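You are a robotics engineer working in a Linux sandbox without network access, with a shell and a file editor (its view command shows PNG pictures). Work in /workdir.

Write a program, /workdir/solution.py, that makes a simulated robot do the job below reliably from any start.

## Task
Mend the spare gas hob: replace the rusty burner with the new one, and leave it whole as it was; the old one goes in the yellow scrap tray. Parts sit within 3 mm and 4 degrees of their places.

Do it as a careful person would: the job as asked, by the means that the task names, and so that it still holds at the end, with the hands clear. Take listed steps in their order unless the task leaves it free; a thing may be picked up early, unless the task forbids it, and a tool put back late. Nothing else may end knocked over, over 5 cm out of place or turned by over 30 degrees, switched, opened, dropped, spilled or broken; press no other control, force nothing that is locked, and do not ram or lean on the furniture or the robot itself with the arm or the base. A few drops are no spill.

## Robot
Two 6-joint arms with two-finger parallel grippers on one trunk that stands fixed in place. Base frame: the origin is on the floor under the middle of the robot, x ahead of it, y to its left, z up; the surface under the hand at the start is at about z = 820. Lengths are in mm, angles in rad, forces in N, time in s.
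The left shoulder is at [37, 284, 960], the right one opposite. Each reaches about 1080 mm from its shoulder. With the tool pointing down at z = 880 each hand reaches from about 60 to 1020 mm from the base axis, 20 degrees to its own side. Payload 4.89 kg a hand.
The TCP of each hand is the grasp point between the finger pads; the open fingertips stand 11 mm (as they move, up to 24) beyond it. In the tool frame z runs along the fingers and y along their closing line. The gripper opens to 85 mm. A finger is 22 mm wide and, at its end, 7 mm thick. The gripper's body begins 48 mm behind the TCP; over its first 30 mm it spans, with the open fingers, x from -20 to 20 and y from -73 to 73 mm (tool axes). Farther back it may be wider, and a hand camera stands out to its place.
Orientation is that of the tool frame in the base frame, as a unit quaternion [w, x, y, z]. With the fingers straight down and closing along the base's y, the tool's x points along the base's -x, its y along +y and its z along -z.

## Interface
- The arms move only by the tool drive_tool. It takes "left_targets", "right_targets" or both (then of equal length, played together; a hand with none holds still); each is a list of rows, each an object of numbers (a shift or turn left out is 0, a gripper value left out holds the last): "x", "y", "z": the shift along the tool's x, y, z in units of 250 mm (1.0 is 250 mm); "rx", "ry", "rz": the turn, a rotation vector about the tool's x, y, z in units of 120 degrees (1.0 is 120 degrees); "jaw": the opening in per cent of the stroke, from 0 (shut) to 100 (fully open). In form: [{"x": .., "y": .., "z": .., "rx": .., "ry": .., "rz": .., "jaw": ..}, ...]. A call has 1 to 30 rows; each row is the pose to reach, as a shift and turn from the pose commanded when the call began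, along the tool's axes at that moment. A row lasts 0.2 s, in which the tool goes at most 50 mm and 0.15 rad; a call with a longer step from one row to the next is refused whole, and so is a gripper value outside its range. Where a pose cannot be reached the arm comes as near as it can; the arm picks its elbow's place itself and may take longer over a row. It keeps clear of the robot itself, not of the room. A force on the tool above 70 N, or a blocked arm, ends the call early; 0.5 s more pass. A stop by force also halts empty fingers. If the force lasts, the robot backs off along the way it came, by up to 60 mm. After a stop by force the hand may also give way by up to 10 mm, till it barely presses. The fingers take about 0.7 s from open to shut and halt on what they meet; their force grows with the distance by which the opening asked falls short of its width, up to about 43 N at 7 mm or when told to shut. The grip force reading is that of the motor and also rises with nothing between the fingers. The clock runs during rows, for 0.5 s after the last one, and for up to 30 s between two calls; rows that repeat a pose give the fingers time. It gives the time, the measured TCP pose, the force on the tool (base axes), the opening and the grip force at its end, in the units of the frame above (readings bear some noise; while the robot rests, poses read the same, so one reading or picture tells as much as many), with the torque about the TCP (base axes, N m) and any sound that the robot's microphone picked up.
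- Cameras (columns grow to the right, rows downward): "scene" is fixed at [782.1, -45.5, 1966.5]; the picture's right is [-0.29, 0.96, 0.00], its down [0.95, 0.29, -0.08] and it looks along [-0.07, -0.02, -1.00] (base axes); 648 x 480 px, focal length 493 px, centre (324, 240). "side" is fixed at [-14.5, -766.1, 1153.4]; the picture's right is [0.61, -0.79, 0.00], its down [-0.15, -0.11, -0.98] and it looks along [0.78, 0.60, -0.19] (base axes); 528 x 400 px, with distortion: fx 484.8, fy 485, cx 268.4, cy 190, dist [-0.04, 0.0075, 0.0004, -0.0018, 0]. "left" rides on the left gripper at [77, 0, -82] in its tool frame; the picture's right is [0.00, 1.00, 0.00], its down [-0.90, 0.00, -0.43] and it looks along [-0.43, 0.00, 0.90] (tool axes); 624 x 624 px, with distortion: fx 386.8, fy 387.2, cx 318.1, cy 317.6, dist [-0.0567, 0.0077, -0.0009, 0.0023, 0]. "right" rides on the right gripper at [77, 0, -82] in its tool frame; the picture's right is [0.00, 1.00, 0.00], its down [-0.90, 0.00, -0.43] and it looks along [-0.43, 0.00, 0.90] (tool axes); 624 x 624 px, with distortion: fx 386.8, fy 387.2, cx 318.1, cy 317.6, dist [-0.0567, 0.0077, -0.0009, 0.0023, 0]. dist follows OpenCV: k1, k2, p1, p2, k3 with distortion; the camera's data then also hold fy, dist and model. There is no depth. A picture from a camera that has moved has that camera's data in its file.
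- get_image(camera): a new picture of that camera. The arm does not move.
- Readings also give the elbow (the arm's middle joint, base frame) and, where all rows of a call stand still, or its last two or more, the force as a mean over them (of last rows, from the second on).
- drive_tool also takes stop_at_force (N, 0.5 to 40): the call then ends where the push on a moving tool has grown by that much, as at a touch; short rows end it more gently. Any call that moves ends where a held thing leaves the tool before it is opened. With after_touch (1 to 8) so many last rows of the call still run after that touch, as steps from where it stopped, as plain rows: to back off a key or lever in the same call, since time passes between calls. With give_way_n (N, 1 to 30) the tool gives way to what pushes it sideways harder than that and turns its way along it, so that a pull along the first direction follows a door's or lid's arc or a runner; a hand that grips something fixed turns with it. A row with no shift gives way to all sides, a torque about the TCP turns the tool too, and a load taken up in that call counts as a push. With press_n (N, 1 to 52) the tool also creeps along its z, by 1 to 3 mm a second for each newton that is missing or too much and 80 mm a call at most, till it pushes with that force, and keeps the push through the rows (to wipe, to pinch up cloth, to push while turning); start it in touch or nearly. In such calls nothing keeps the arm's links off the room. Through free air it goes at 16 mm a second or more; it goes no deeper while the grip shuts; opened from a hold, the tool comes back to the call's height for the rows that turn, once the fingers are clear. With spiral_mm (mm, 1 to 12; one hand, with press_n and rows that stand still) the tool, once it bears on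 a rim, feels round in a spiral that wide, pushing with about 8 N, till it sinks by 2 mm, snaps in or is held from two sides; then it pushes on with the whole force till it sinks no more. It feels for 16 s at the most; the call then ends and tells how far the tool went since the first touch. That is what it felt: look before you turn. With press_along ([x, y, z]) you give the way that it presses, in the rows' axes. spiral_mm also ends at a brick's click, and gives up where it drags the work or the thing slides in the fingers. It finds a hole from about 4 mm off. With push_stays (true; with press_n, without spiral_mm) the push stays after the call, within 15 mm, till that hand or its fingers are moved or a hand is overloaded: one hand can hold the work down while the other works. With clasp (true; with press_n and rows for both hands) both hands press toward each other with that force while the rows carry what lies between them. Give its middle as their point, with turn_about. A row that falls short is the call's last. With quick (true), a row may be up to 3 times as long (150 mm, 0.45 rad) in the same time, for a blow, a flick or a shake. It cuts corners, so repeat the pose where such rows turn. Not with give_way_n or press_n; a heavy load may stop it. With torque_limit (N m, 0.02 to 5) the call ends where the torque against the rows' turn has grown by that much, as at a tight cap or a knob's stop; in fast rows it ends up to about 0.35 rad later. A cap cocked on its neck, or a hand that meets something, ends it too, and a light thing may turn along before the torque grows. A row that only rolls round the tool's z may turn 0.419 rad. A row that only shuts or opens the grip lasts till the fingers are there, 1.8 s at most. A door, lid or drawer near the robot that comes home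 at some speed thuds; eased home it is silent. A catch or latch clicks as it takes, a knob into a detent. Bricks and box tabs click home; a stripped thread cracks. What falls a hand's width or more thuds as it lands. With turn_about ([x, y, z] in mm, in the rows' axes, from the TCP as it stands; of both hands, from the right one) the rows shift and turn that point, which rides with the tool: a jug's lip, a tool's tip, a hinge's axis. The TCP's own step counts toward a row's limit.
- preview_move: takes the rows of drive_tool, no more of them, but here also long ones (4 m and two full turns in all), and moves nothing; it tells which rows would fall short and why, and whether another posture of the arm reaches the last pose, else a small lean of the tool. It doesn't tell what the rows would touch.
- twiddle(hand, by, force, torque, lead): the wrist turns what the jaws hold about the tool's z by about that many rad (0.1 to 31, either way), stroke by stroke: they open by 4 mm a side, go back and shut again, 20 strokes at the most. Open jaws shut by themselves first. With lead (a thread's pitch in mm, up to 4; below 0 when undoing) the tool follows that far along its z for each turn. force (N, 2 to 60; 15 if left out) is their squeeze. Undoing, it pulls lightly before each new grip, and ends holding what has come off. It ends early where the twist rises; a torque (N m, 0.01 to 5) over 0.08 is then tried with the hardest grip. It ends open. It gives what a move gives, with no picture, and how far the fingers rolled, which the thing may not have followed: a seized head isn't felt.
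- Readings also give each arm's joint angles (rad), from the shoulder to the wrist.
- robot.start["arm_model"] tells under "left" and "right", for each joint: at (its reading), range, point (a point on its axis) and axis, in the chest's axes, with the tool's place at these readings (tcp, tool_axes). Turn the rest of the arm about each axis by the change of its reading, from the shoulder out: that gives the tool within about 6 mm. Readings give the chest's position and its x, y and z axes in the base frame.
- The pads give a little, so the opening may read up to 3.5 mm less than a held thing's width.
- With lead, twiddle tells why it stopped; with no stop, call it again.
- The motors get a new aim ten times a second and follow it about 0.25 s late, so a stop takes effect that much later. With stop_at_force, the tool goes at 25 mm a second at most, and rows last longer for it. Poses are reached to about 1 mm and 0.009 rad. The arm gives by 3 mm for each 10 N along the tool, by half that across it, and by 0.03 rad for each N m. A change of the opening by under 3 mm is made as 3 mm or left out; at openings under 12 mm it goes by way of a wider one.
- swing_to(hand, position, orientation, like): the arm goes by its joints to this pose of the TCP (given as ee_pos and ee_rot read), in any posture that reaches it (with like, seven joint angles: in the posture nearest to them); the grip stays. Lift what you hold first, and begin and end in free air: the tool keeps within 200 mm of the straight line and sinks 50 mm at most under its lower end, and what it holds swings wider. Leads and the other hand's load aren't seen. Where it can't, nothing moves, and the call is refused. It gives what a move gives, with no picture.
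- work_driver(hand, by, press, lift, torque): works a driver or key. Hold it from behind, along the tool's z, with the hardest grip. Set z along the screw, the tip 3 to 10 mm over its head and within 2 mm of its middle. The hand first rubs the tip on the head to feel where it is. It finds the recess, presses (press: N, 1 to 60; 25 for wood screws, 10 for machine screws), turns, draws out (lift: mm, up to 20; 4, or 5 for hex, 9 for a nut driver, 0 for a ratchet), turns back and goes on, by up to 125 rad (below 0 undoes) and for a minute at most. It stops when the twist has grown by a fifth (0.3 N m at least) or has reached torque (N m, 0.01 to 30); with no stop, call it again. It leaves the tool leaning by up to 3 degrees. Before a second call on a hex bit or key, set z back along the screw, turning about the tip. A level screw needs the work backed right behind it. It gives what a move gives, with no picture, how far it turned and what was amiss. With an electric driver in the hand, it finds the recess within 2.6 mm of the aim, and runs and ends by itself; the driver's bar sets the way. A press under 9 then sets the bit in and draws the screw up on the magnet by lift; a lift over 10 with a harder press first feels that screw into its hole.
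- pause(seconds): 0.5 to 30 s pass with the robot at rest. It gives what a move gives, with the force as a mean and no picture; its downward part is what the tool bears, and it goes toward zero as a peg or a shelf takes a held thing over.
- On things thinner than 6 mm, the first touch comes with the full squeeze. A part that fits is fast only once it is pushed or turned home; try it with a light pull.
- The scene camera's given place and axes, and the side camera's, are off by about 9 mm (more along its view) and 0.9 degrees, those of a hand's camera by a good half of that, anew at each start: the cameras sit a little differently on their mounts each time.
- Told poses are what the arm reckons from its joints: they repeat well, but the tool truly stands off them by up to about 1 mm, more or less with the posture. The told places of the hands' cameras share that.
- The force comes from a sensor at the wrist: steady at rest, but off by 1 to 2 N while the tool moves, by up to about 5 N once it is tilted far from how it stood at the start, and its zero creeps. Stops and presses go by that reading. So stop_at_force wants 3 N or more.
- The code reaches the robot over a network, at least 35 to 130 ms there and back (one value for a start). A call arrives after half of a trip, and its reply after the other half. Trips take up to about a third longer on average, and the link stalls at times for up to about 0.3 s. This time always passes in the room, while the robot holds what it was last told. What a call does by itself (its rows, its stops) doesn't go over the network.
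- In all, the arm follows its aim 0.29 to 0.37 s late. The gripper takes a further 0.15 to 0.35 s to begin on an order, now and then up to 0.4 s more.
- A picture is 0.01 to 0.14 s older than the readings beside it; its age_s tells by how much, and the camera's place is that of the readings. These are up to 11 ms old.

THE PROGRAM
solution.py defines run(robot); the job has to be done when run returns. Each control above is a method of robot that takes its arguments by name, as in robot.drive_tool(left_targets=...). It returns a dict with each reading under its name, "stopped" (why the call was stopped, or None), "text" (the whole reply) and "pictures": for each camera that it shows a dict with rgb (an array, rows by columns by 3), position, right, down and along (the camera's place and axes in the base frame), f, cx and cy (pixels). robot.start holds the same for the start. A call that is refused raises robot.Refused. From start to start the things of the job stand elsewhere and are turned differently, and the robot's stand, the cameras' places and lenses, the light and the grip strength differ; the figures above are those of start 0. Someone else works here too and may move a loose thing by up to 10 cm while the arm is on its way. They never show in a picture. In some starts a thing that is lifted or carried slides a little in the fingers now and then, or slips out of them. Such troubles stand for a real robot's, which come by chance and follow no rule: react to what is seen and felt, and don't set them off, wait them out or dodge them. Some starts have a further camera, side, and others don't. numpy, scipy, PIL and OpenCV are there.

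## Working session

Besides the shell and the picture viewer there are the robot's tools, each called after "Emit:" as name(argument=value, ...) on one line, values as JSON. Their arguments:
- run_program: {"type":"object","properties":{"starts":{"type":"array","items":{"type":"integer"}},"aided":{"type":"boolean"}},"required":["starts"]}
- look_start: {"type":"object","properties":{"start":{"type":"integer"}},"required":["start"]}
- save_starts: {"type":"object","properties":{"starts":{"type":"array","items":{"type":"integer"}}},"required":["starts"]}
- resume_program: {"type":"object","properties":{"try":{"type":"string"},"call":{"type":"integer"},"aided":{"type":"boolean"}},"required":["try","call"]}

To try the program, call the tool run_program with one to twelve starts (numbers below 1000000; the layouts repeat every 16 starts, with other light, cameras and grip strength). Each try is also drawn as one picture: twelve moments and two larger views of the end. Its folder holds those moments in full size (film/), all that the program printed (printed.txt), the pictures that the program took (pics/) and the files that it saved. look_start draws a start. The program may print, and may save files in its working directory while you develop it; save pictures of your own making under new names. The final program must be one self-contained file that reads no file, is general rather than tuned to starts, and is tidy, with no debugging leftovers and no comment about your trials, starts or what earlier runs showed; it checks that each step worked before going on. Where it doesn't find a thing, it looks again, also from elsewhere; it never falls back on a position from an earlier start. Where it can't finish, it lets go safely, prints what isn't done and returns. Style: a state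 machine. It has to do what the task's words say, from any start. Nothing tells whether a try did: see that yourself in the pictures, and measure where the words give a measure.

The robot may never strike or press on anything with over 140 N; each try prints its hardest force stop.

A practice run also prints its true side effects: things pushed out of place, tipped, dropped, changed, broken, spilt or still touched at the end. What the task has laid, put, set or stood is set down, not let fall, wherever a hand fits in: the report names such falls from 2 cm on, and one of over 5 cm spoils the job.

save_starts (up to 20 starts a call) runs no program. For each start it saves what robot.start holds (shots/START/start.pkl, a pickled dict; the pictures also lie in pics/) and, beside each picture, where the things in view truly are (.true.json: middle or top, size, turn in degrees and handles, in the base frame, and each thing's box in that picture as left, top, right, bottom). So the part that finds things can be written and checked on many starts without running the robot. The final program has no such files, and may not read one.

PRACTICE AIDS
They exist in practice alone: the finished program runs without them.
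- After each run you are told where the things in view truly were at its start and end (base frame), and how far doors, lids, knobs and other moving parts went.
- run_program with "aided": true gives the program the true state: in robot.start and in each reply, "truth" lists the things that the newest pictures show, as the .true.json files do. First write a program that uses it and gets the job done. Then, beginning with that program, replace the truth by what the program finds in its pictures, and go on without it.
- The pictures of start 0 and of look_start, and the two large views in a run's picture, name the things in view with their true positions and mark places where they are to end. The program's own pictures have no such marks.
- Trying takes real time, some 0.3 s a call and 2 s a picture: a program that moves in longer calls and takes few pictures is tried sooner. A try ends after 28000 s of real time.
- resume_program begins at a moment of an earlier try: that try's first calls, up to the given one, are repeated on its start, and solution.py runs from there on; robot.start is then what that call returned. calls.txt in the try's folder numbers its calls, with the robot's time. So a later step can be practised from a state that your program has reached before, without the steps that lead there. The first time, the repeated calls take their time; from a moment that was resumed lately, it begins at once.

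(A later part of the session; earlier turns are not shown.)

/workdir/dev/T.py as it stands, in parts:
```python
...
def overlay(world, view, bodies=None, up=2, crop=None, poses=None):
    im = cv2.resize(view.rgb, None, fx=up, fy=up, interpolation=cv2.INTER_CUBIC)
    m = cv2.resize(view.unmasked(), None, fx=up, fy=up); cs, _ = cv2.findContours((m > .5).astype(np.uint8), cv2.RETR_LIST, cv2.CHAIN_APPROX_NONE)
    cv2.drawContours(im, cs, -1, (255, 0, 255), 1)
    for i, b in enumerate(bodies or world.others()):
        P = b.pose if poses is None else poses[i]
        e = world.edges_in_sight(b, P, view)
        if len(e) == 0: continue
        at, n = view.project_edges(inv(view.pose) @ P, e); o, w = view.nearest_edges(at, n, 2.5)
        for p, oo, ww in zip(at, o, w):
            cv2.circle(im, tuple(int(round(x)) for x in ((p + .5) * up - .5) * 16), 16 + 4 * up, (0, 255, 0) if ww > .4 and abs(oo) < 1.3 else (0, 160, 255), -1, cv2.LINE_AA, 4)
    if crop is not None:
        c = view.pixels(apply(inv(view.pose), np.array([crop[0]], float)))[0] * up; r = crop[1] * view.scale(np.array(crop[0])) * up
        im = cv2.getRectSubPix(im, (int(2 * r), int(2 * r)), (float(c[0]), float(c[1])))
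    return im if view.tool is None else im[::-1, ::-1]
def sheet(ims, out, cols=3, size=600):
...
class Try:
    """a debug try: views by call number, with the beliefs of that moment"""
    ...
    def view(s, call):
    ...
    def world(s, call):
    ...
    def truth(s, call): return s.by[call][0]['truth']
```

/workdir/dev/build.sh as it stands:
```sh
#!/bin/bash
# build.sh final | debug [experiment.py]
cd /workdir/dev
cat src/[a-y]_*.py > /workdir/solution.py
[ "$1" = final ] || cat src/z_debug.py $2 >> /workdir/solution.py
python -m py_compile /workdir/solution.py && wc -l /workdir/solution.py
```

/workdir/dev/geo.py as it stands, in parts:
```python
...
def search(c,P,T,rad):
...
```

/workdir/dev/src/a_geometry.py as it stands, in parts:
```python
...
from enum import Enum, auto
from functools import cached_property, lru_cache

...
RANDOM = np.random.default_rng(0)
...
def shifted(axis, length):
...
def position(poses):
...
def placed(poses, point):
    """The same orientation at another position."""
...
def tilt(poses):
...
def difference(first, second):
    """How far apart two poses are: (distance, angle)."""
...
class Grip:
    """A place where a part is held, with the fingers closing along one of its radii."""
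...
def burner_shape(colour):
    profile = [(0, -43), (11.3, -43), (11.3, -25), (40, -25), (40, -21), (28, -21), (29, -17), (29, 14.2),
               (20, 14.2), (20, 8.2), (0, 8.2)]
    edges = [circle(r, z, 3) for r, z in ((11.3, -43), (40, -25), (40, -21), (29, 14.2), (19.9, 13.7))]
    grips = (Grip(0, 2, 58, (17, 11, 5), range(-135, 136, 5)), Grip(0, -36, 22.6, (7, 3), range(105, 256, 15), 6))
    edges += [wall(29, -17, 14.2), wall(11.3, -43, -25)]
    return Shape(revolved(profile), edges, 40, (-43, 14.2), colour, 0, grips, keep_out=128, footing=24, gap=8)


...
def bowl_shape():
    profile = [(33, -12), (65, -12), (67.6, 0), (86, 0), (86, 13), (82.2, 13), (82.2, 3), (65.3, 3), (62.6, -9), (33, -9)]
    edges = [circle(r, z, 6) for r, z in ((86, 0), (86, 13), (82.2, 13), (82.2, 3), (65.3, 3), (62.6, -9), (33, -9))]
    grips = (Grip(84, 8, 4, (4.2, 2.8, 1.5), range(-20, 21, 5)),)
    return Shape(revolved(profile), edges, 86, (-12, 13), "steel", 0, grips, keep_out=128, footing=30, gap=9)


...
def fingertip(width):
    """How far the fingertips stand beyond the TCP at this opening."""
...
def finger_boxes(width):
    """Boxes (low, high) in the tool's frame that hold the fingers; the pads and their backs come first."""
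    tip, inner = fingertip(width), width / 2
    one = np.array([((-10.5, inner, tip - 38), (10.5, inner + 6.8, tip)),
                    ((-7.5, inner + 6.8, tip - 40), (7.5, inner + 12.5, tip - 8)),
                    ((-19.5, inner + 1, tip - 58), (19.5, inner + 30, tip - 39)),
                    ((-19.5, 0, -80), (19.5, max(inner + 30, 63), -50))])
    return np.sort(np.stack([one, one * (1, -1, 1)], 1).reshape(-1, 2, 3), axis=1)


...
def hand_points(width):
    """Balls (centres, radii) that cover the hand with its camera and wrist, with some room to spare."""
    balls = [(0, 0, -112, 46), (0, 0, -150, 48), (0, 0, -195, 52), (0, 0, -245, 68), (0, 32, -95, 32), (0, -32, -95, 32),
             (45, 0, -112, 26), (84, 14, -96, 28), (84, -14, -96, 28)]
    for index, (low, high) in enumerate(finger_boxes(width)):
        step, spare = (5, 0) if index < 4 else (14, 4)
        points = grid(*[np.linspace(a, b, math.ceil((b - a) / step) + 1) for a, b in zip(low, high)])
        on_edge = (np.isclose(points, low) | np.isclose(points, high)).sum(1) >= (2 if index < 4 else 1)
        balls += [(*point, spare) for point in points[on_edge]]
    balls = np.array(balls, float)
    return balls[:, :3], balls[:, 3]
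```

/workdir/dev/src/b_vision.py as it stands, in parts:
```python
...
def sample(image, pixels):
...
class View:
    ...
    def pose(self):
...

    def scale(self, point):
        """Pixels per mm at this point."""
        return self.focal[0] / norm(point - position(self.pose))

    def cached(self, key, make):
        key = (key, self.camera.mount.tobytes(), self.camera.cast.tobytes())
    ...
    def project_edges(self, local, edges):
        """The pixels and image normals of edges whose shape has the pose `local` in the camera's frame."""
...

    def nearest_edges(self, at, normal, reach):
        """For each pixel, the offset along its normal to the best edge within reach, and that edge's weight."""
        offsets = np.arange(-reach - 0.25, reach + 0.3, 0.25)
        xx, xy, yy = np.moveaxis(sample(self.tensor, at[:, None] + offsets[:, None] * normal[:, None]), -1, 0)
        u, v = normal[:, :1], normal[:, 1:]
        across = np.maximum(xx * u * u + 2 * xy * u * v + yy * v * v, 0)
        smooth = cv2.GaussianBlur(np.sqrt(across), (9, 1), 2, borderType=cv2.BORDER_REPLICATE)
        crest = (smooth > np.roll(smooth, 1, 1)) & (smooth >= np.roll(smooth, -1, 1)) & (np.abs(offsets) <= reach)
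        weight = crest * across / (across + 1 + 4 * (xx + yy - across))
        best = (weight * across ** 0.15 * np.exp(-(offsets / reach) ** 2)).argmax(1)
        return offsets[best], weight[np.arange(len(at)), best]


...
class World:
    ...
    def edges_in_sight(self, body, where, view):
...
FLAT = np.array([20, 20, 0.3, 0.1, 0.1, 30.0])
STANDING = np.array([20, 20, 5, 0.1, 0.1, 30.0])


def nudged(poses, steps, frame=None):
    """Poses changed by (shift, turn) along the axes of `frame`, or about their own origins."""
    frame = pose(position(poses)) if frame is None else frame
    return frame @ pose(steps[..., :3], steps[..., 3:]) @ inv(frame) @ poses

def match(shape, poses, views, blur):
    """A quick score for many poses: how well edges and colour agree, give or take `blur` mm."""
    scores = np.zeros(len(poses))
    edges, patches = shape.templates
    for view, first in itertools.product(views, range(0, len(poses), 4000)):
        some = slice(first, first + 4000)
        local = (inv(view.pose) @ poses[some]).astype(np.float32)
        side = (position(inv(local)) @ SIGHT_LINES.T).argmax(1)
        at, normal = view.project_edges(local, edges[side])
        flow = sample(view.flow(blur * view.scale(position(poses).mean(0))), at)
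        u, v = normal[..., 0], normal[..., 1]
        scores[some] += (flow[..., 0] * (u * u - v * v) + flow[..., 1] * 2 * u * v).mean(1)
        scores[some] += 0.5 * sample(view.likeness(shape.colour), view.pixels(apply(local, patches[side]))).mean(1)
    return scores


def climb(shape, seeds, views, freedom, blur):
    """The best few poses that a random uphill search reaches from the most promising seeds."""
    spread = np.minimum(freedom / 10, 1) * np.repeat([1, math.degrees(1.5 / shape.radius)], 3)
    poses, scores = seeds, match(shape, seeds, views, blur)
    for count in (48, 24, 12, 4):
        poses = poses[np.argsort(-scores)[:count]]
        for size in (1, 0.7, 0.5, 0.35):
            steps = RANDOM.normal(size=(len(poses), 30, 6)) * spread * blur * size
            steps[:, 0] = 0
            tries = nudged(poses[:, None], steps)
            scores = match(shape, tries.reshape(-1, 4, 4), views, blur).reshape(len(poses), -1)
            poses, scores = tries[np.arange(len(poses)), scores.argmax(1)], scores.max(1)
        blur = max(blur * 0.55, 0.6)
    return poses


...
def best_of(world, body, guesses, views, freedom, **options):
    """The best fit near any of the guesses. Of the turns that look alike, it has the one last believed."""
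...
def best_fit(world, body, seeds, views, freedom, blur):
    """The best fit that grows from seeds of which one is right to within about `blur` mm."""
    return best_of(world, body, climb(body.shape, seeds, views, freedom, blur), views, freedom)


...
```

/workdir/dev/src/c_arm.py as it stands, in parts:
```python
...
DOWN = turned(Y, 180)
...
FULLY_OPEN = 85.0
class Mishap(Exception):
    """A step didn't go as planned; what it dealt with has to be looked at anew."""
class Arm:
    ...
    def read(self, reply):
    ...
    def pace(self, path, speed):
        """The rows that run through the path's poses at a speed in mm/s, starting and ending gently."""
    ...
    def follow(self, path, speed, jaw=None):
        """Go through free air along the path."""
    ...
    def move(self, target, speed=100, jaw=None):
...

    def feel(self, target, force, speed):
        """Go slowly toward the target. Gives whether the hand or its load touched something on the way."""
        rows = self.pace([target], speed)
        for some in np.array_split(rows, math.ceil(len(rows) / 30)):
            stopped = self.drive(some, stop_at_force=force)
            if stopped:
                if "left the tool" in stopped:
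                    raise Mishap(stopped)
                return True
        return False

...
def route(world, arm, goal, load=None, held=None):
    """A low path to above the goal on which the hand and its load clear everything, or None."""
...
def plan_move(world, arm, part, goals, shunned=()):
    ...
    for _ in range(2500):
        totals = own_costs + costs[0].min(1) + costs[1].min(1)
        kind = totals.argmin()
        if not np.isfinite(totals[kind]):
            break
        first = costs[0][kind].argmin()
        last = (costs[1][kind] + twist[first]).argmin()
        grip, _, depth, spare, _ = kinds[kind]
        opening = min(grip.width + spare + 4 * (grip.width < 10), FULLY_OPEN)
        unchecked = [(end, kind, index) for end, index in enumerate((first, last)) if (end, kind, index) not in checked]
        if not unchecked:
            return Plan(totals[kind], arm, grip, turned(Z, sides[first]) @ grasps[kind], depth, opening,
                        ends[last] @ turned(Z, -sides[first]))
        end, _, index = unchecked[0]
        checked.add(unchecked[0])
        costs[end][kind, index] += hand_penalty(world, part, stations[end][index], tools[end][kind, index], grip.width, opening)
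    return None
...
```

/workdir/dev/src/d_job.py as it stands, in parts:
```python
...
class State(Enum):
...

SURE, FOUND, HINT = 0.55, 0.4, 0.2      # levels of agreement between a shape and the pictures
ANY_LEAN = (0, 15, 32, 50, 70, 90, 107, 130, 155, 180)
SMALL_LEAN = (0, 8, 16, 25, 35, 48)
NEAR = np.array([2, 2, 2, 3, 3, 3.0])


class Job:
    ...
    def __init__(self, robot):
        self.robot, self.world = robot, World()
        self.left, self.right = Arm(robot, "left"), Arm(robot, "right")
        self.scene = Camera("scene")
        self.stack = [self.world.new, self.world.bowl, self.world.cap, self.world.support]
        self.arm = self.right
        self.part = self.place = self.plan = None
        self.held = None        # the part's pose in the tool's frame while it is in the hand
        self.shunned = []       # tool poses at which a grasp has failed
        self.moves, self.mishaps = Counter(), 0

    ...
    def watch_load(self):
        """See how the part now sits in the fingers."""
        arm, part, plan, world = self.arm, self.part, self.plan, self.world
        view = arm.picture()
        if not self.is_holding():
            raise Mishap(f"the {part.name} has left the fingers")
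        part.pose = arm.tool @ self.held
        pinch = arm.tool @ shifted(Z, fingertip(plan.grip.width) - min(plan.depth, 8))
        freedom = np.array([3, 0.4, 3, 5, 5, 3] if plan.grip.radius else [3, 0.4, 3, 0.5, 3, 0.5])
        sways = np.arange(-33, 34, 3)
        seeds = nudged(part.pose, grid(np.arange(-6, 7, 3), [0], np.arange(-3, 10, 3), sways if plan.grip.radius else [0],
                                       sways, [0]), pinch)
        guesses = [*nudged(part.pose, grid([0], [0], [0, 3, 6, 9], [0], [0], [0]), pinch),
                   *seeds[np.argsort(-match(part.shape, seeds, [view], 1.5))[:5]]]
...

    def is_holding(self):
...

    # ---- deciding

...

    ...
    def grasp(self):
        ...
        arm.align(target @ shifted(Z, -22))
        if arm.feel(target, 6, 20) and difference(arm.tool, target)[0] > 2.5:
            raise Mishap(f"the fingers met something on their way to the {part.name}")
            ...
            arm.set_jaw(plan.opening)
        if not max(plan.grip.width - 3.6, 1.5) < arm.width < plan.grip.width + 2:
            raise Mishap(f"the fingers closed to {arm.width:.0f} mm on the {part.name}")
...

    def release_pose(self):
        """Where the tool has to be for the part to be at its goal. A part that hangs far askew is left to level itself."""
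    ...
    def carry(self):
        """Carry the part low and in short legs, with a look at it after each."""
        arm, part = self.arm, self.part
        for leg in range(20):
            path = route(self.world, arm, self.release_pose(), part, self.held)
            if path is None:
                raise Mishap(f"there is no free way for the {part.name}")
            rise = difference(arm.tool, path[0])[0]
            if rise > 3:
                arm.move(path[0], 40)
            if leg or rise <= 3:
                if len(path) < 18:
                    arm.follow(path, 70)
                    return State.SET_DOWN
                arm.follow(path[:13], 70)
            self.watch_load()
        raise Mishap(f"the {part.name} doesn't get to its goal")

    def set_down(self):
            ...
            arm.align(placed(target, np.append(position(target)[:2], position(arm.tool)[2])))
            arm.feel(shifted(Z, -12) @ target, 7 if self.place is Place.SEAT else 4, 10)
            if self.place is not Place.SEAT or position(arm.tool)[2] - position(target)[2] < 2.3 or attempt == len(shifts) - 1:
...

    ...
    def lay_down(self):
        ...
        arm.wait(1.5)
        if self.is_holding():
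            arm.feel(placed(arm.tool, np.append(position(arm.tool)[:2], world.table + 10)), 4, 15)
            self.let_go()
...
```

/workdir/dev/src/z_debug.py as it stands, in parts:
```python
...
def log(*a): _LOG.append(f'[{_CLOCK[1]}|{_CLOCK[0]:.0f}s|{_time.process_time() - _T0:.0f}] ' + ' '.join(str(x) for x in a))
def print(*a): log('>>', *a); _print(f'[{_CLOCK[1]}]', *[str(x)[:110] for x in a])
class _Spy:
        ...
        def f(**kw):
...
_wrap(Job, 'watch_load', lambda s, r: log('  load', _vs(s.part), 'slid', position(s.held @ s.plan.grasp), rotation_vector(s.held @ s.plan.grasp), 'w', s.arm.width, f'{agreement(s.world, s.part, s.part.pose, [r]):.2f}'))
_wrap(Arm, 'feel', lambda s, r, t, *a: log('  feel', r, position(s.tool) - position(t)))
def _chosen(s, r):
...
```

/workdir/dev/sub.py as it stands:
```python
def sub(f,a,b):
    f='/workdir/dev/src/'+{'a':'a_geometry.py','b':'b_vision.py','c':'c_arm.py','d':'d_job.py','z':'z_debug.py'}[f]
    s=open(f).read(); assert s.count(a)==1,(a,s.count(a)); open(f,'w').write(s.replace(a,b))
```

View /tmp/m.png

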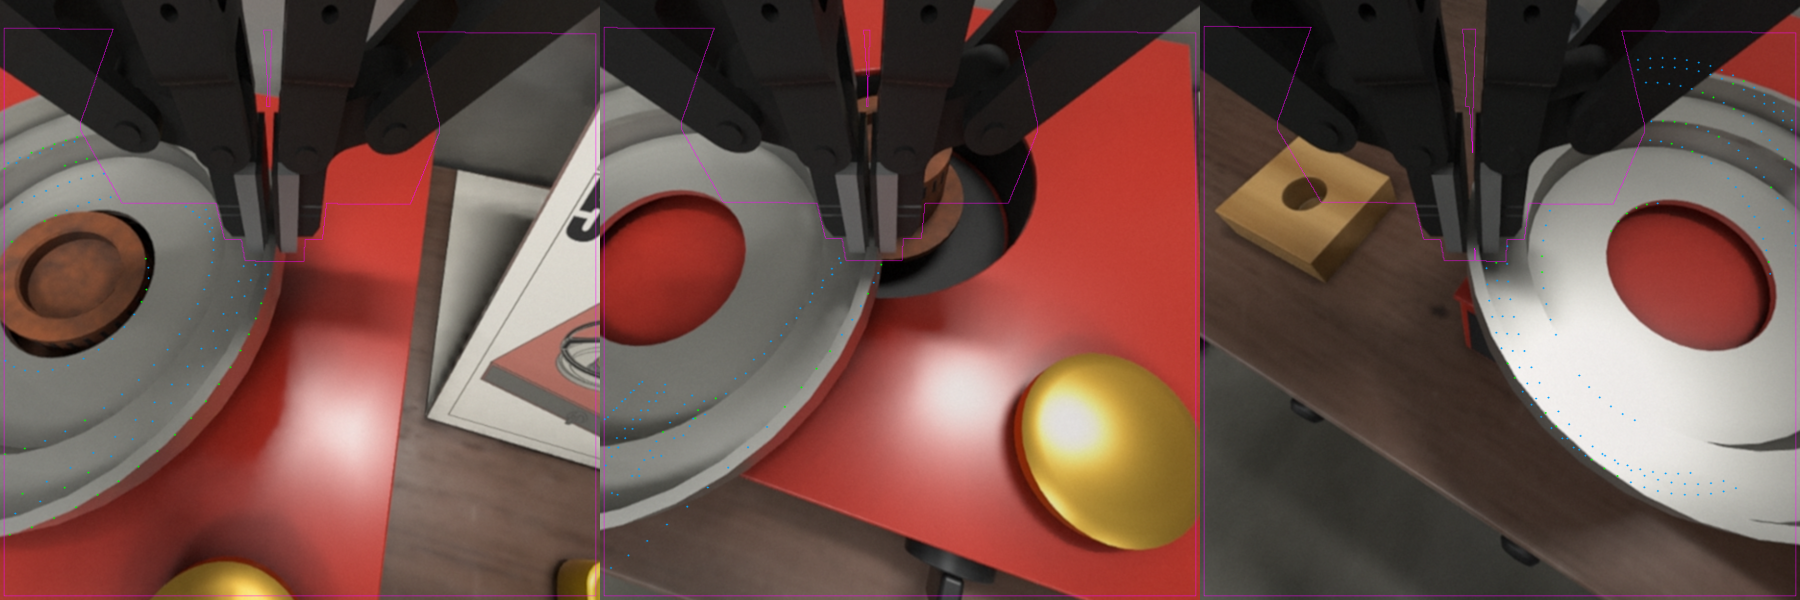

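```bash
cd /workdir/dev; python - <<'EOF'
from sub import sub
sub('a','grips = (Grip(84, 8, 4, (4.2, 2.8, 1.5), range(-20, 21, 5)),)','grips = (Grip(75.3, 3, 21, (6, 2.7), range(-15, 16, 5)),)')
sub('a','keep_out=128, footing=24, gap=8','keep_out=128, footing=24, gap=11')
sub('a','''    one = np.array([((-10.5, inner, tip - 38), (10.5, inner + 6.8, tip)),
                    ((-7.5, inner + 6.8, tip - 40), (7.5, inner + 12.5, tip - 8)),
                    ((-19.5, inner + 1, tip - 58), (19.5, inner + 30, tip - 39)),
                    ((-19.5, 0, -80), (19.5, max(inner + 30, 63), -50))])
''','''    knuckle = ((-19.5, inner + 1, tip - 58), (19.5, inner + 30, tip - 39))
    root = ((-15, 40, -80), (15, max(inner + 30, 68), -46))
    one = np.array([((-10.5, inner, tip - 38), (10.5, inner + 6.8, tip)),
                    ((-7.5, inner + 6.8, tip - 40), (7.5, inner + 12.5, tip - 8)),
                    ((-19.5, 0, -80), (19.5, 40, -50)), *np.linspace(knuckle, root, 4)])
''')
sub('a','step, spare = (5, 0) if index < 4 else (14, 4)','step, spare = (5, 0) if index < 4 else (15, 4)')
sub('a','on_edge = (np.isclose(points, low) | np.isclose(points, high)).sum(1) >= (2 if index < 4 else 1)','on_edge = (np.isclose(points, low) | np.isclose(points, high)).sum(1) >= 2')
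sub('b','''    def nearest_edges(''','''    def edge_match(self, local, edges, blur):
        """For a stack of poses in the camera's frame, how well the edges agree, give or take `blur` mm."""
        at, normal = self.project_edges(local, edges)
        flow = sample(self.flow(blur * self.focal[0] / norm(position(local).mean(0))), at)
        u, v = normal[..., 0], normal[..., 1]
        return (flow[..., 0] * (u * u - v * v) + flow[..., 1] * 2 * u * v).mean(1)

    def nearest_edges(''')
sub('b','''        at, normal = view.project_edges(local, edges[side])
        flow = sample(view.flow(blur * view.scale(position(poses).mean(0))), at)
        u, v = normal[..., 0], normal[..., 1]
        scores[some] += (flow[..., 0] * (u * u - v * v) + flow[..., 1] * 2 * u * v).mean(1)
''','''        scores[some] += view.edge_match(local, edges[side], blur)
''')
sub('b','''    def scale(self, point):
        """Pixels per mm at this point."""
        return self.focal[0] / norm(point - position(self.pose))

''','')
sub('b','''def climb(shape, seeds, views, freedom, blur):
    """The best few poses that a random uphill search reaches from the most promising seeds."""
    spread = np.minimum(freedom / 10, 1) * np.repeat([1, math.degrees(1.5 / shape.radius)], 3)
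    poses, scores = seeds, match(shape, seeds, views, blur)
''','''def climb(score, seeds, spread, blur, frame=None):
    """The best few poses that a random uphill search on score(poses, blur) reaches from the best seeds."""
    poses, scores = seeds, score(seeds, blur)
''')
sub('b','''            tries = nudged(poses[:, None], steps)
            scores = match(shape, tries.reshape(-1, 4, 4), views, blur).reshape(len(poses), -1)''','''            tries = nudged(poses[:, None], steps, frame)
            scores = score(tries.reshape(-1, 4, 4), blur).reshape(len(poses), -1)''')
sub('b','def match(shape, poses, views, blur):','def match(shape, views, poses, blur):')
sub('b','''    return best_of(world, body, climb(body.shape, seeds, views, freedom, blur), views, freedom)
''','''    spread = np.minimum(freedom / 10, 1) * np.repeat([1, math.degrees(1.5 / body.shape.radius)], 3)
    return best_of(world, body, climb(partial(match, body.shape, views), seeds, spread, blur), views, freedom)


def held_fit(world, part, view, pinch, freedom):
    """The fit of a part that may have slid or swung in the fingers, which pinch it at the frame `pinch`."""
    kept = best_of(world, part, [part.pose], [view], np.minimum(freedom, (0.4, 0.4, 0.4, 1, 1, 1)), frame=pinch)
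    guesses = list(nudged(part.pose, np.outer((0, 3, 6, 9), (0, 0, 1, 0, 0, 0)), pinch))
    edges = world.edges_in_sight(part, part.pose, view)[::2].astype(np.float32)
    if len(edges):
        steps = RANDOM.normal(size=(8000, 6)) * freedom * RANDOM.uniform(0, 3, (8000, 6))
        steps[:, 2] = np.abs(steps[:, 2])
        guesses += list(climb(lambda poses, blur: view.edge_match((inv(view.pose) @ poses).astype(np.float32), edges, blur),
                              nudged(part.pose, steps, pinch), freedom / 6, 2.5, pinch))
    slid = best_of(world, part, guesses, [view], freedom, frame=pinch, reaches=(7, 5, 4, 3, 2.5, 2, 2, 2))
    return slid if slid.score > max(kept.score + 0.04, HINT) else kept
''')
sub('b','''STANDING = np.array([20, 20, 5, 0.1, 0.1, 30.0])
''','''STANDING = np.array([20, 20, 5, 0.1, 0.1, 30.0])
NEAR = np.array([2, 2, 2, 3, 3, 3.0])
HELD_ACROSS = np.array([2.5, 0.4, 3, 0.5, 5, 0.5])
HELD_AT_EDGE = np.array([2.5, 1, 3, 5, 5, 2.5])
SURE, FOUND, HINT = 0.55, 0.4, 0.2      # levels of agreement between a shape and the pictures
''')
sub('d','''SURE, FOUND, HINT = 0.55, 0.4, 0.2      # levels of agreement between a shape and the pictures
''','')
sub('d','''NEAR = np.array([2, 2, 2, 3, 3, 3.0])
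''','')
sub('a','from functools import cached_property, lru_cache','from functools import cached_property, lru_cache, partial')
s=open('src/d_job.py').read()
i=s.index('        freedom = np.array([3, 0.4, 3, 5, 5, 3]'); j=s.index('    # ---- deciding')
s=s[:i]+'''        fit = held_fit(world, part, view, pinch, HELD_AT_EDGE if plan.grip.radius else HELD_ACROSS)
        part.pose, self.held, self.load_seen = fit.pose, inv(arm.tool) @ fit.pose, fit.score > 1.6 * HINT
        return view

'''+s[j:]
open('src/d_job.py','w').write(s)
sub('d','''        if not self.is_holding():
            raise Mishap(f"the {part.name} has left the fingers")''','''        if arm.width < plan.grip.width - 12:
            raise Mishap(f"the {part.name} has slipped from its hold")''')
sub('d','        if self.is_holding():\n            arm.feel(placed(','        if arm.width > 0.9:\n            arm.feel(placed(')
sub('d','''        self.shunned = []       # tool''','''        self.load_seen = False  # whether the last picture bore that pose out
        self.shunned = []       # tool''')
sub('d','''        """Carry the part low and in short legs, with a look at it after each."""
        arm, part = self.arm, self.part
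        for leg in range(20):
            path = route(self.world, arm, self.release_pose(), part, self.held)
            if path is None:
                raise Mishap(f"there is no free way for the {part.name}")
            rise = difference(arm.tool, path[0])[0]
            if rise > 3:
                arm.move(path[0], 40)
            if leg or rise <= 3:
                if len(path) < 18:
                    arm.follow(path, 70)
                    return State.SET_DOWN
                arm.follow(path[:13], 70)
            self.watch_load()
''','''        """Carry the part low and in short legs, with a look at it after each; go by feel where it isn't seen well."""
        arm, part = self.arm, self.part
        extra = 0
        for leg in range(20):
            path = route(self.world, arm, self.release_pose(), part, self.held)
            if path is None:
                raise Mishap(f"there is no free way for the {part.name}")
            path, last = shifted(Z, extra) @ (path if len(path) < 18 else path[:13]), len(path) < 18
            if difference(arm.tool, path[0])[0] > 3 and arm.feel(path[:1], 14, 25):
                raise Mishap(f"the {part.name} is caught")
            if leg:
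                extra = 0
                if self.load_seen:
                    arm.follow(path, 70)
                elif arm.feel(path, 4, 25):
                    extra = 12
                if last and not extra:
                    return State.SET_DOWN
            self.watch_load()
''')
sub('c','''    def feel(self, target, force, speed):
        """Go slowly toward the target. Gives whether the hand or its load touched something on the way."""
        rows = self.pace([target], speed)''','''    def feel(self, path, force, speed):
        """Go slowly along the path. Gives whether the hand or its load touched something on the way."""
        rows = self.pace(path, speed)''')
sub('d','arm.feel(target, 6, 20)','arm.feel([target], 6, 20)')
sub('d','arm.feel(shifted(Z, -12) @ target, 7','arm.feel([shifted(Z, -12) @ target], 7')
sub('d','arm.feel(placed(arm.tool, np.append(position(arm.tool)[:2], world.table + 10)), 4, 15)','arm.feel([placed(arm.tool, np.append(position(arm.tool)[:2], world.table + 10))], 4, 15)')
sub('z',"lambda s, r, t, *a: log('  feel', r, position(s.tool) - position(t))","lambda s, r, t, *a: log('  feel', r, position(s.tool) - position(t[-1]))")
sub('c','opening = min(grip.width + spare + 4 * (grip.width < 10), FULLY_OPEN)','opening = min(grip.width + spare, FULLY_OPEN)')
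sub('d','if not max(plan.grip.width - 3.6, 1.5) < arm.width','if not plan.grip.width - 3.6 < arm.width')
EOF
sed -i 's/view.scale(np.array(crop\[0\]))/view.focal[0] \/ norm(np.array(crop[0]) - position(view.pose))/' T.py
cat > t5.py <<'EOF'
from T import *
t=Try('015_start6'); ims=[]
for c in (117,120,142,146,274,278):
    v=t.view(c); w=t.world(c); part=w.bowl; tr=t.truth(c)['drip bowl']
    g=inv(pose((84,0,7.5),90*Z)@DOWN@shifted(Z,4.2-fingertip(4)))
    g2=inv(pose((84,0,7.5),-90*Z)@DOWN@shifted(Z,4.2-fingertip(4)))
    part.pose=min((v.tool@x for x in (g,g2)),key=lambda P:norm(position(P)-tr['centre']))
    pinch = v.tool @ shifted(Z, fingertip(4) - 4.2)
    for k in range(3):
        t0=time.time(); f=held_fit(w,part,v,pinch,HELD_AT_EDGE); print(c,position(f.pose)-tr['centre'],round(tilt(f.pose)),tr['tilt'],round(f.score,2),round(time.time()-t0,1))
    ims.append(overlay(w,v,[part],poses=[f.pose]))
v=t.view(102); ims[3:]=[overlay(w,v,[part]),overlay(w,t.view(92),[part]),overlay(w,t.view(109),[part])]
sheet(ims,'/tmp/m.png',3,500)
EOF
python t5.py
```

```text
117 [-0.26  0.56 -0.46] 9 9 0.57 0.4
117 [-0.15  0.54 -0.62] 9 9 0.58 0.2
117 [-0.14  0.53 -0.62] 9 9 0.57 0.2
120 [-0.46  0.77 -0.09] 5 5 0.6 0.3
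120 [-0.43  0.84 -0.27] 5 5 0.6 0.2
120 [-0.44  0.79 -0.14] 5 5 0.6 0.2
142 [-0.58  0.46 -0.29] 3 3 0.62 0.4
142 [-0.6   0.47 -0.23] 3 3 0.62 0.2
142 [-0.61  0.44 -0.22] 3 3 0.62 0.2
146 [-0.56  0.53 -0.84] 3 3 0.62 0.4
146 [-0.55  0.54 -0.85] 3 3 0.61 0.3
146 [-0.53  0.5  -0.91] 3 3 0.62 0.2
274 [-1.15 -0.13  0.26] 8 8 0.66 0.4
274 [-1.16 -0.1   0.31] 8 8 0.66 0.3
274 [-1.17 -0.09  0.33] 8 8 0.67 0.3
278 [-0.19 -0.2   0.03] 6 6 0.68 0.4
278 [-0.17 -0.25 -0.05] 6 6 0.68 0.3
278 [-0.19 -0.2  -0.01] 6 6 0.68 0.3
```

View /tmp/m.png

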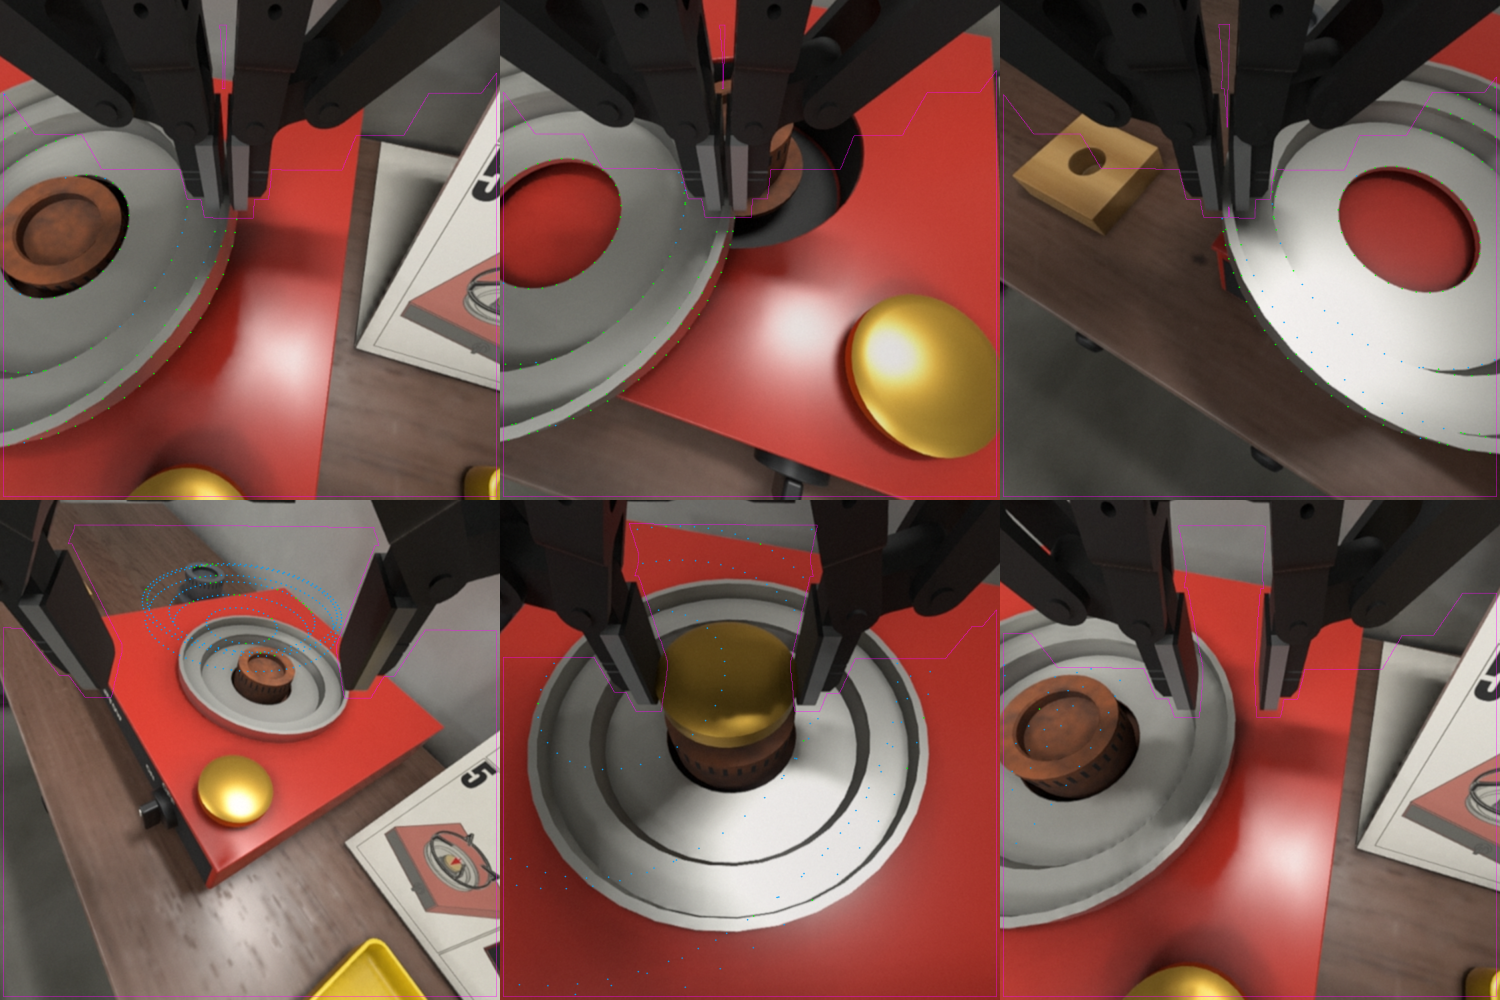

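```bash
cd /workdir/dev; cat > sm.py <<'EOF'
"""summary of debug logs: only what is out of the ordinary"""
import sys, glob, re
for d in sorted(glob.glob(f'/workdir/runs/{sys.argv[1]}*')):
    L = open(d + '/log.txt').read().split('\n'); print('==', d.split('/')[-1], ' '.join(re.findall(r'TASK (\w+) \w+ -> (\w)\w+ (\w)', l) and '%s>%s%s' % tuple(re.findall(r'TASK (\w+) \w+ -> (\w)\w+ (\w)', l)[0]) or '' for l in L if 'TASK' in l))
    for i, l in enumerate(L):
        m = re.search(r'err \[([^\]]*)\]', l); e = max(abs(float(x)) for x in m.group(1).split()) if m else 0
        k = l.split()[1] if len(l.split()) > 1 else ''
        odd = False
        if k == '>>' and 'whole again' not in l: odd = True
        if k == 'load':
            s = [float(x) for g in re.findall(r'slid \[([^\]]*)\] \[([^\]]*)\]', l)[0] for x in g.split()]
            key = [round(x / 3) for x in s]; odd = e > 2 or float(l.split()[-1]) < 0.38 or (max(map(abs, s)) > 3 and key != globals().get('last')); last = key
        if k in ('located', 'hover'): odd = e > 2 or float(re.search(r'tilt ([\d.]+)', l).group(1)) > 2
        if k == 'track': odd = e > 2.5
        if k == 'feel' and 'True' in l: odd = abs(float(l.replace(']', ' ').split()[-1]) - 12.2) > 1.5
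        if k == 'fit' and re.search(r' n1 ', l) and len(re.search(r'v\[([^\]]*)\]', l).group(1).split()) > 1 and 'gas hob' not in l: odd = float(re.search(r'\] ([\d.]+) \[', l).group(1)) < 0.55
        if 'Traceback' in l or 'Error' in l: odd = True
        if odd: print(re.sub(r' +', ' ', l)[:175])
EOF
./build.sh debug; python sm.py 015
```

```text
1619 /workdir/solution.py
== 015_start12 pan>Ar flame>Ar drip>Ar rusty>Tr new>Sl drip>Sl flame>Sr pan>Sr
[121|201s|23] load drip bowl [ 803.4 -149.3 926. ] tilt 0.8 hd 0.2 | err [-2.6 -1.3 -0. ] ttilt 4 tyaw 4.0 slid [-2.2 0.7 7.1] [1. 0.8 0. ] w 2.1 0.22
[125|208s|23] load drip bowl [698.9 -50.3 916.7] tilt 0.1 hd 0.1 | err [-2.1 -1.3 -0.3] ttilt 5 tyaw 4.0 slid [-2.1 0.6 7. ] [ 0.9 0.7 -0. ] w 2.1 0.22
[126|211s|23] feel True [ 0.1 -0.1 5.5]
== 015_start2 pan>Ar flame>Ar drip>Ar rusty>Tr new>Sr drip>Sr flame>Sr pan>Sr
[47|79s|8] hover pan suppo [ 901.4 -149.8 917.4] tilt 0.2 hd 0.0 | err [0.4 0.2 2.4] ttilt 0 tyaw 0.0
[56|95s|11] load pan suppo [ 854.1 -254.2 956.2] tilt 0.6 hd 0.0 | err [ 1.1 -0.2 2.2] ttilt 0 tyaw 0.0 slid [-0.4 1.7 0.3] [-0.4 -0.3 0.2] w 54.8 0.51
[79|134s|13] located pan suppo [ 764.1 -664.4 842.2] tilt 0.2 hd 0.1 | err [0.1 0.6 2.2] ttilt 0 tyaw 0.0
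[82|142s|16] hover flame cap [ 901.4 -149.9 913.2] tilt 0.1 hd 0.4 | err [0.4 0.1 2.2] ttilt 0 tyaw 0.0
[93|158s|16] load flame cap [ 901.6 -150.1 927.5] tilt 0.4 hd 0.2 | err [ 0.6 -0.1 2.5] ttilt 0 tyaw 0.0 slid [-0.2 0.4 0.3] [-0. 0.1 0. ] w 54.0 0.67
[107|182s|17] located flame cap [790.8 -68.5 905.1] tilt 0.0 hd 0.2 | err [0.8 0.5 2.1] ttilt 0 tyaw 0.0
[111|189s|18] hover drip bowl [ 901.6 -149.7 897.4] tilt 0.1 hd 0.1 | err [0.6 0.3 2.4] ttilt 0 tyaw 0.0
[122|206s|19] load drip bowl [ 903. -150.1 929.1] tilt 2.3 hd 0.0 | err [ 1. -0.1 2.1] ttilt 2 tyaw -1.0 slid [-1.1 1. 0.3] [ 2.4 -0. -0. ] w 4.0 0.52
[137|232s|20] located drip bowl [ 791. -240.1 909.2] tilt 0.0 hd 0.0 | err [1. 0.9 2.2] ttilt 0 tyaw -1.0
[146|246s|21] hover rusty bur [ 901.7 -149.8 882.3] tilt 0.2 hd 0.1 | err [0.7 0.2 2.3] ttilt 0 tyaw 0.0
[180|304s|25] located new burne [741.4 52.8 850.3] tilt 0.1 hd -29.4 | err [0.4 0.8 2.3] ttilt 0 tyaw 179.0
[183|310s|26] hover new burne [741.9 52.8 850.3] tilt 0.1 hd -29.4 | err [0.9 0.8 2.3] ttilt 0 tyaw 179.0
[219|369s|29] hover drip bowl [ 791.1 -240.3 909.4] tilt 0.1 hd 0.0 | err [1.1 0.7 2.4] ttilt 0 tyaw -1.0
[244|412s|31] located drip bowl [ 901.9 -150.1 897.2] tilt 0.0 hd 0.1 | err [ 0.9 -0.1 2.2] ttilt 0 tyaw -1.0
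[248|422s|35] hover flame cap [790.6 -68.5 905.4] tilt 0.0 hd 0.2 | err [0.6 0.5 2.4] ttilt 0 tyaw 0.0
[256|434s|36] load flame cap [790.8 -68. 917.3] tilt 0.2 hd 0.1 | err [ 0.8 -0. 2.3] ttilt 0 tyaw 0.0 slid [-0.1 0.4 0.1] [-0. -0.3 0. ] w 54.0 0.71
[274|464s|37] hover pan suppo [ 764.3 -664.7 842.1] tilt 0.3 hd 0.2 | err [0.3 0.3 2.1] ttilt 0 tyaw 0.0
[310|525s|43] fit pan suppo n1 v[307, 310] 0.54 [ 901.2 -149.3 917. ] tilt 0.3
[320|539s|45] located drip bowl [ 901.8 -150.1 897.1] tilt 0.1 hd 0.1 | err [ 0.8 -0.1 2.1] ttilt 0 tyaw -1.0
== 015_start6 pan>Ar flame>Ar drip>Ar drip>Ar rusty>Tr new>Sl drip>Sl drip>Sr flame>Sr pan>Sr
[117|186s|19] load drip bowl [800.8 -50.5 931.1] tilt 0.4 hd -0.6 | err [ 2.8 3.5 13.1] ttilt 9 tyaw 3.0 slid [ 0.9 -0.3 0.3] [-0.2 -0.3 0. ] w 2.7 0.13
[120|191s|19] load drip bowl [697.8 49.2 910.3] tilt 1.2 hd -0.1 | err [ 0.8 1.2 -2.7] ttilt 5 tyaw 4.0 slid [ 2. -0.1 6.9] [ 1.1 -1.3 0. ] w 2.1 0.24
[120|191s|20] track gas hob [800.8 -49.6 857. ] tilt 0.0 hd -0.3 | err [ 22.8 -29.6 0. ] ttilt 0 tyaw -2.0 0.05
[122|195s|20] feel True [-0.1 0.5 7.6]
[142|226s|23] load drip bowl [695.4 50.1 910.1] tilt 2.5 hd -0.8 | err [ 1.4 1.1 -2.9] ttilt 3 tyaw 0.0 slid [ 2.7 -0.3 5.7] [-2.2 -1.7 0. ] w 3.6 0.37
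[146|231s|24] load drip bowl [677.5 86.5 919.9] tilt 2.7 hd -2.1 | err [-0.5 0.5 -1.1] ttilt 3 tyaw -1.0 slid [ 3.9 -1.2 1.4] [-5.1 -1.3 -0.1] w 4.0 0.57
[150|238s|24] feel True [-0.2 0.8 10.2]
[243|388s|35] load drip bowl [671.2 86.4 911.8] tilt 4.2 hd -2.4 | err [-0.8 -0.6 -0.2] ttilt 4 tyaw -6.0 slid [ 6.9 -1.7 -0.2] [-4. 0. 0.] w 2.3 0.63
[245|393s|35] >> carry: stopped in row 12 (left hand): the held thing left the tool; the commanded pose is now the measured one
[253|405s|36] fit drip bowl n1 v[250, 253] 0.07 [770.5 -19. 913.7] tilt 3.4
[260|419s|37] fit flame cap n1 v[257, 260] 0.06 [ 687. -143.1 905.3] tilt 13.8
[274|441s|40] load drip bowl [688.9 36.9 919.3] tilt 7.7 hd -2.3 | err [-1.1 -0.1 0.3] ttilt 8 tyaw -47.0 slid [ 5.4 -1.9 1.2] [-7.8 -1.5 0. ] w 4.0 0.62
[278|447s|40] load drip bowl [777.8 -19.2 927. ] tilt 5.8 hd -2.3 | err [-0.2 -0.2 0. ] ttilt 6 tyaw -47.0 slid [ 5. -3.7 1.9] [-13.4 -1.2 -0.1] w 4.4 0.67
[333|539s|47] load pan suppo [ 713.2 -329.2 912. ] tilt 0.2 hd -1.5 | err [ 0.2 -0.2 0. ] ttilt 1 tyaw -1.0 slid [0.2 0.7 3.6] [-0. 0.2 0.7] w 54.8 0.55
[339|548s|49] load pan suppo [761. -98.9 949.1] tilt 3.6 hd -2.7 | err [0. 0.1 1.1] ttilt 4 tyaw -1.0 slid [0.6 1.2 5. ] [3.4 0.4 1.4] w 55.6 0.45
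[364|586s|52] fit pan suppo n1 v[358, 361, 364] 0.53 [777.1 -20.1 915.2] tilt 0.0
[378|611s|58] fit pan suppo n1 v[375, 378] 0.53 [777.2 -20.1 915.4] tilt 0.0
== 015_start7 pan>Ar flame>Ar flame>Ar drip>Ar rusty>Tr new>Sl drip>Sl flame>Sr pan>Sr
[97|157s|15] >> carry: stopped in row 5 (right hand): the held thing left the tool; the commanded pose is now the measured one
[105|169s|16] located flame cap [774.1 -4.4 909.6] tilt 7.1 hd 0.3 | err [-0.9 -0.4 1.6] ttilt 7 tyaw -8.0
[115|183s|18] hover flame cap [774.4 -4.7 908.9] tilt 8.1 hd 0.3 | err [-0.6 -0.7 0.9] ttilt 7 tyaw -8.0
[151|238s|21] load drip bowl [797.1 -52.8 918.6] tilt 5.6 hd 0.2 | err [ 0.1 0.2 -7.4] ttilt 4 tyaw 4.0 slid [2.9 1.5 6.6] [5.2 1.6 0. ] w 2.1 0.33
[155|244s|22] load drip bowl [ 690.6 -140.6 920.6] tilt 0.8 hd 0.2 | err [-0.4 0.4 -6.4] ttilt 2 tyaw 4.0 slid [3.3 1. 6.6] [4.7 2.1 0. ] w 2.1 0.31
[157|250s|22] feel True [ 0. -0.4 5.1]
[260|410s|32] load drip bowl [ 692.9 -139.8 911.4] tilt 3.6 hd 0.3 | err [ 0.9 -0.8 0.4] ttilt 4 tyaw 4.0 slid [-0.6 -1.1 0.8] [-3.3 0. -0. ] w 2.1 0.57
[264|417s|33] load drip bowl [800.3 -50.2 933. ] tilt 1.0 hd 15.2 | err [ 0.3 -0.2 1. ] ttilt 1 tyaw 19.0 slid [-0.1 -1.8 0.3] [-4.3 0. 0. ] w 2.1 0.57
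```

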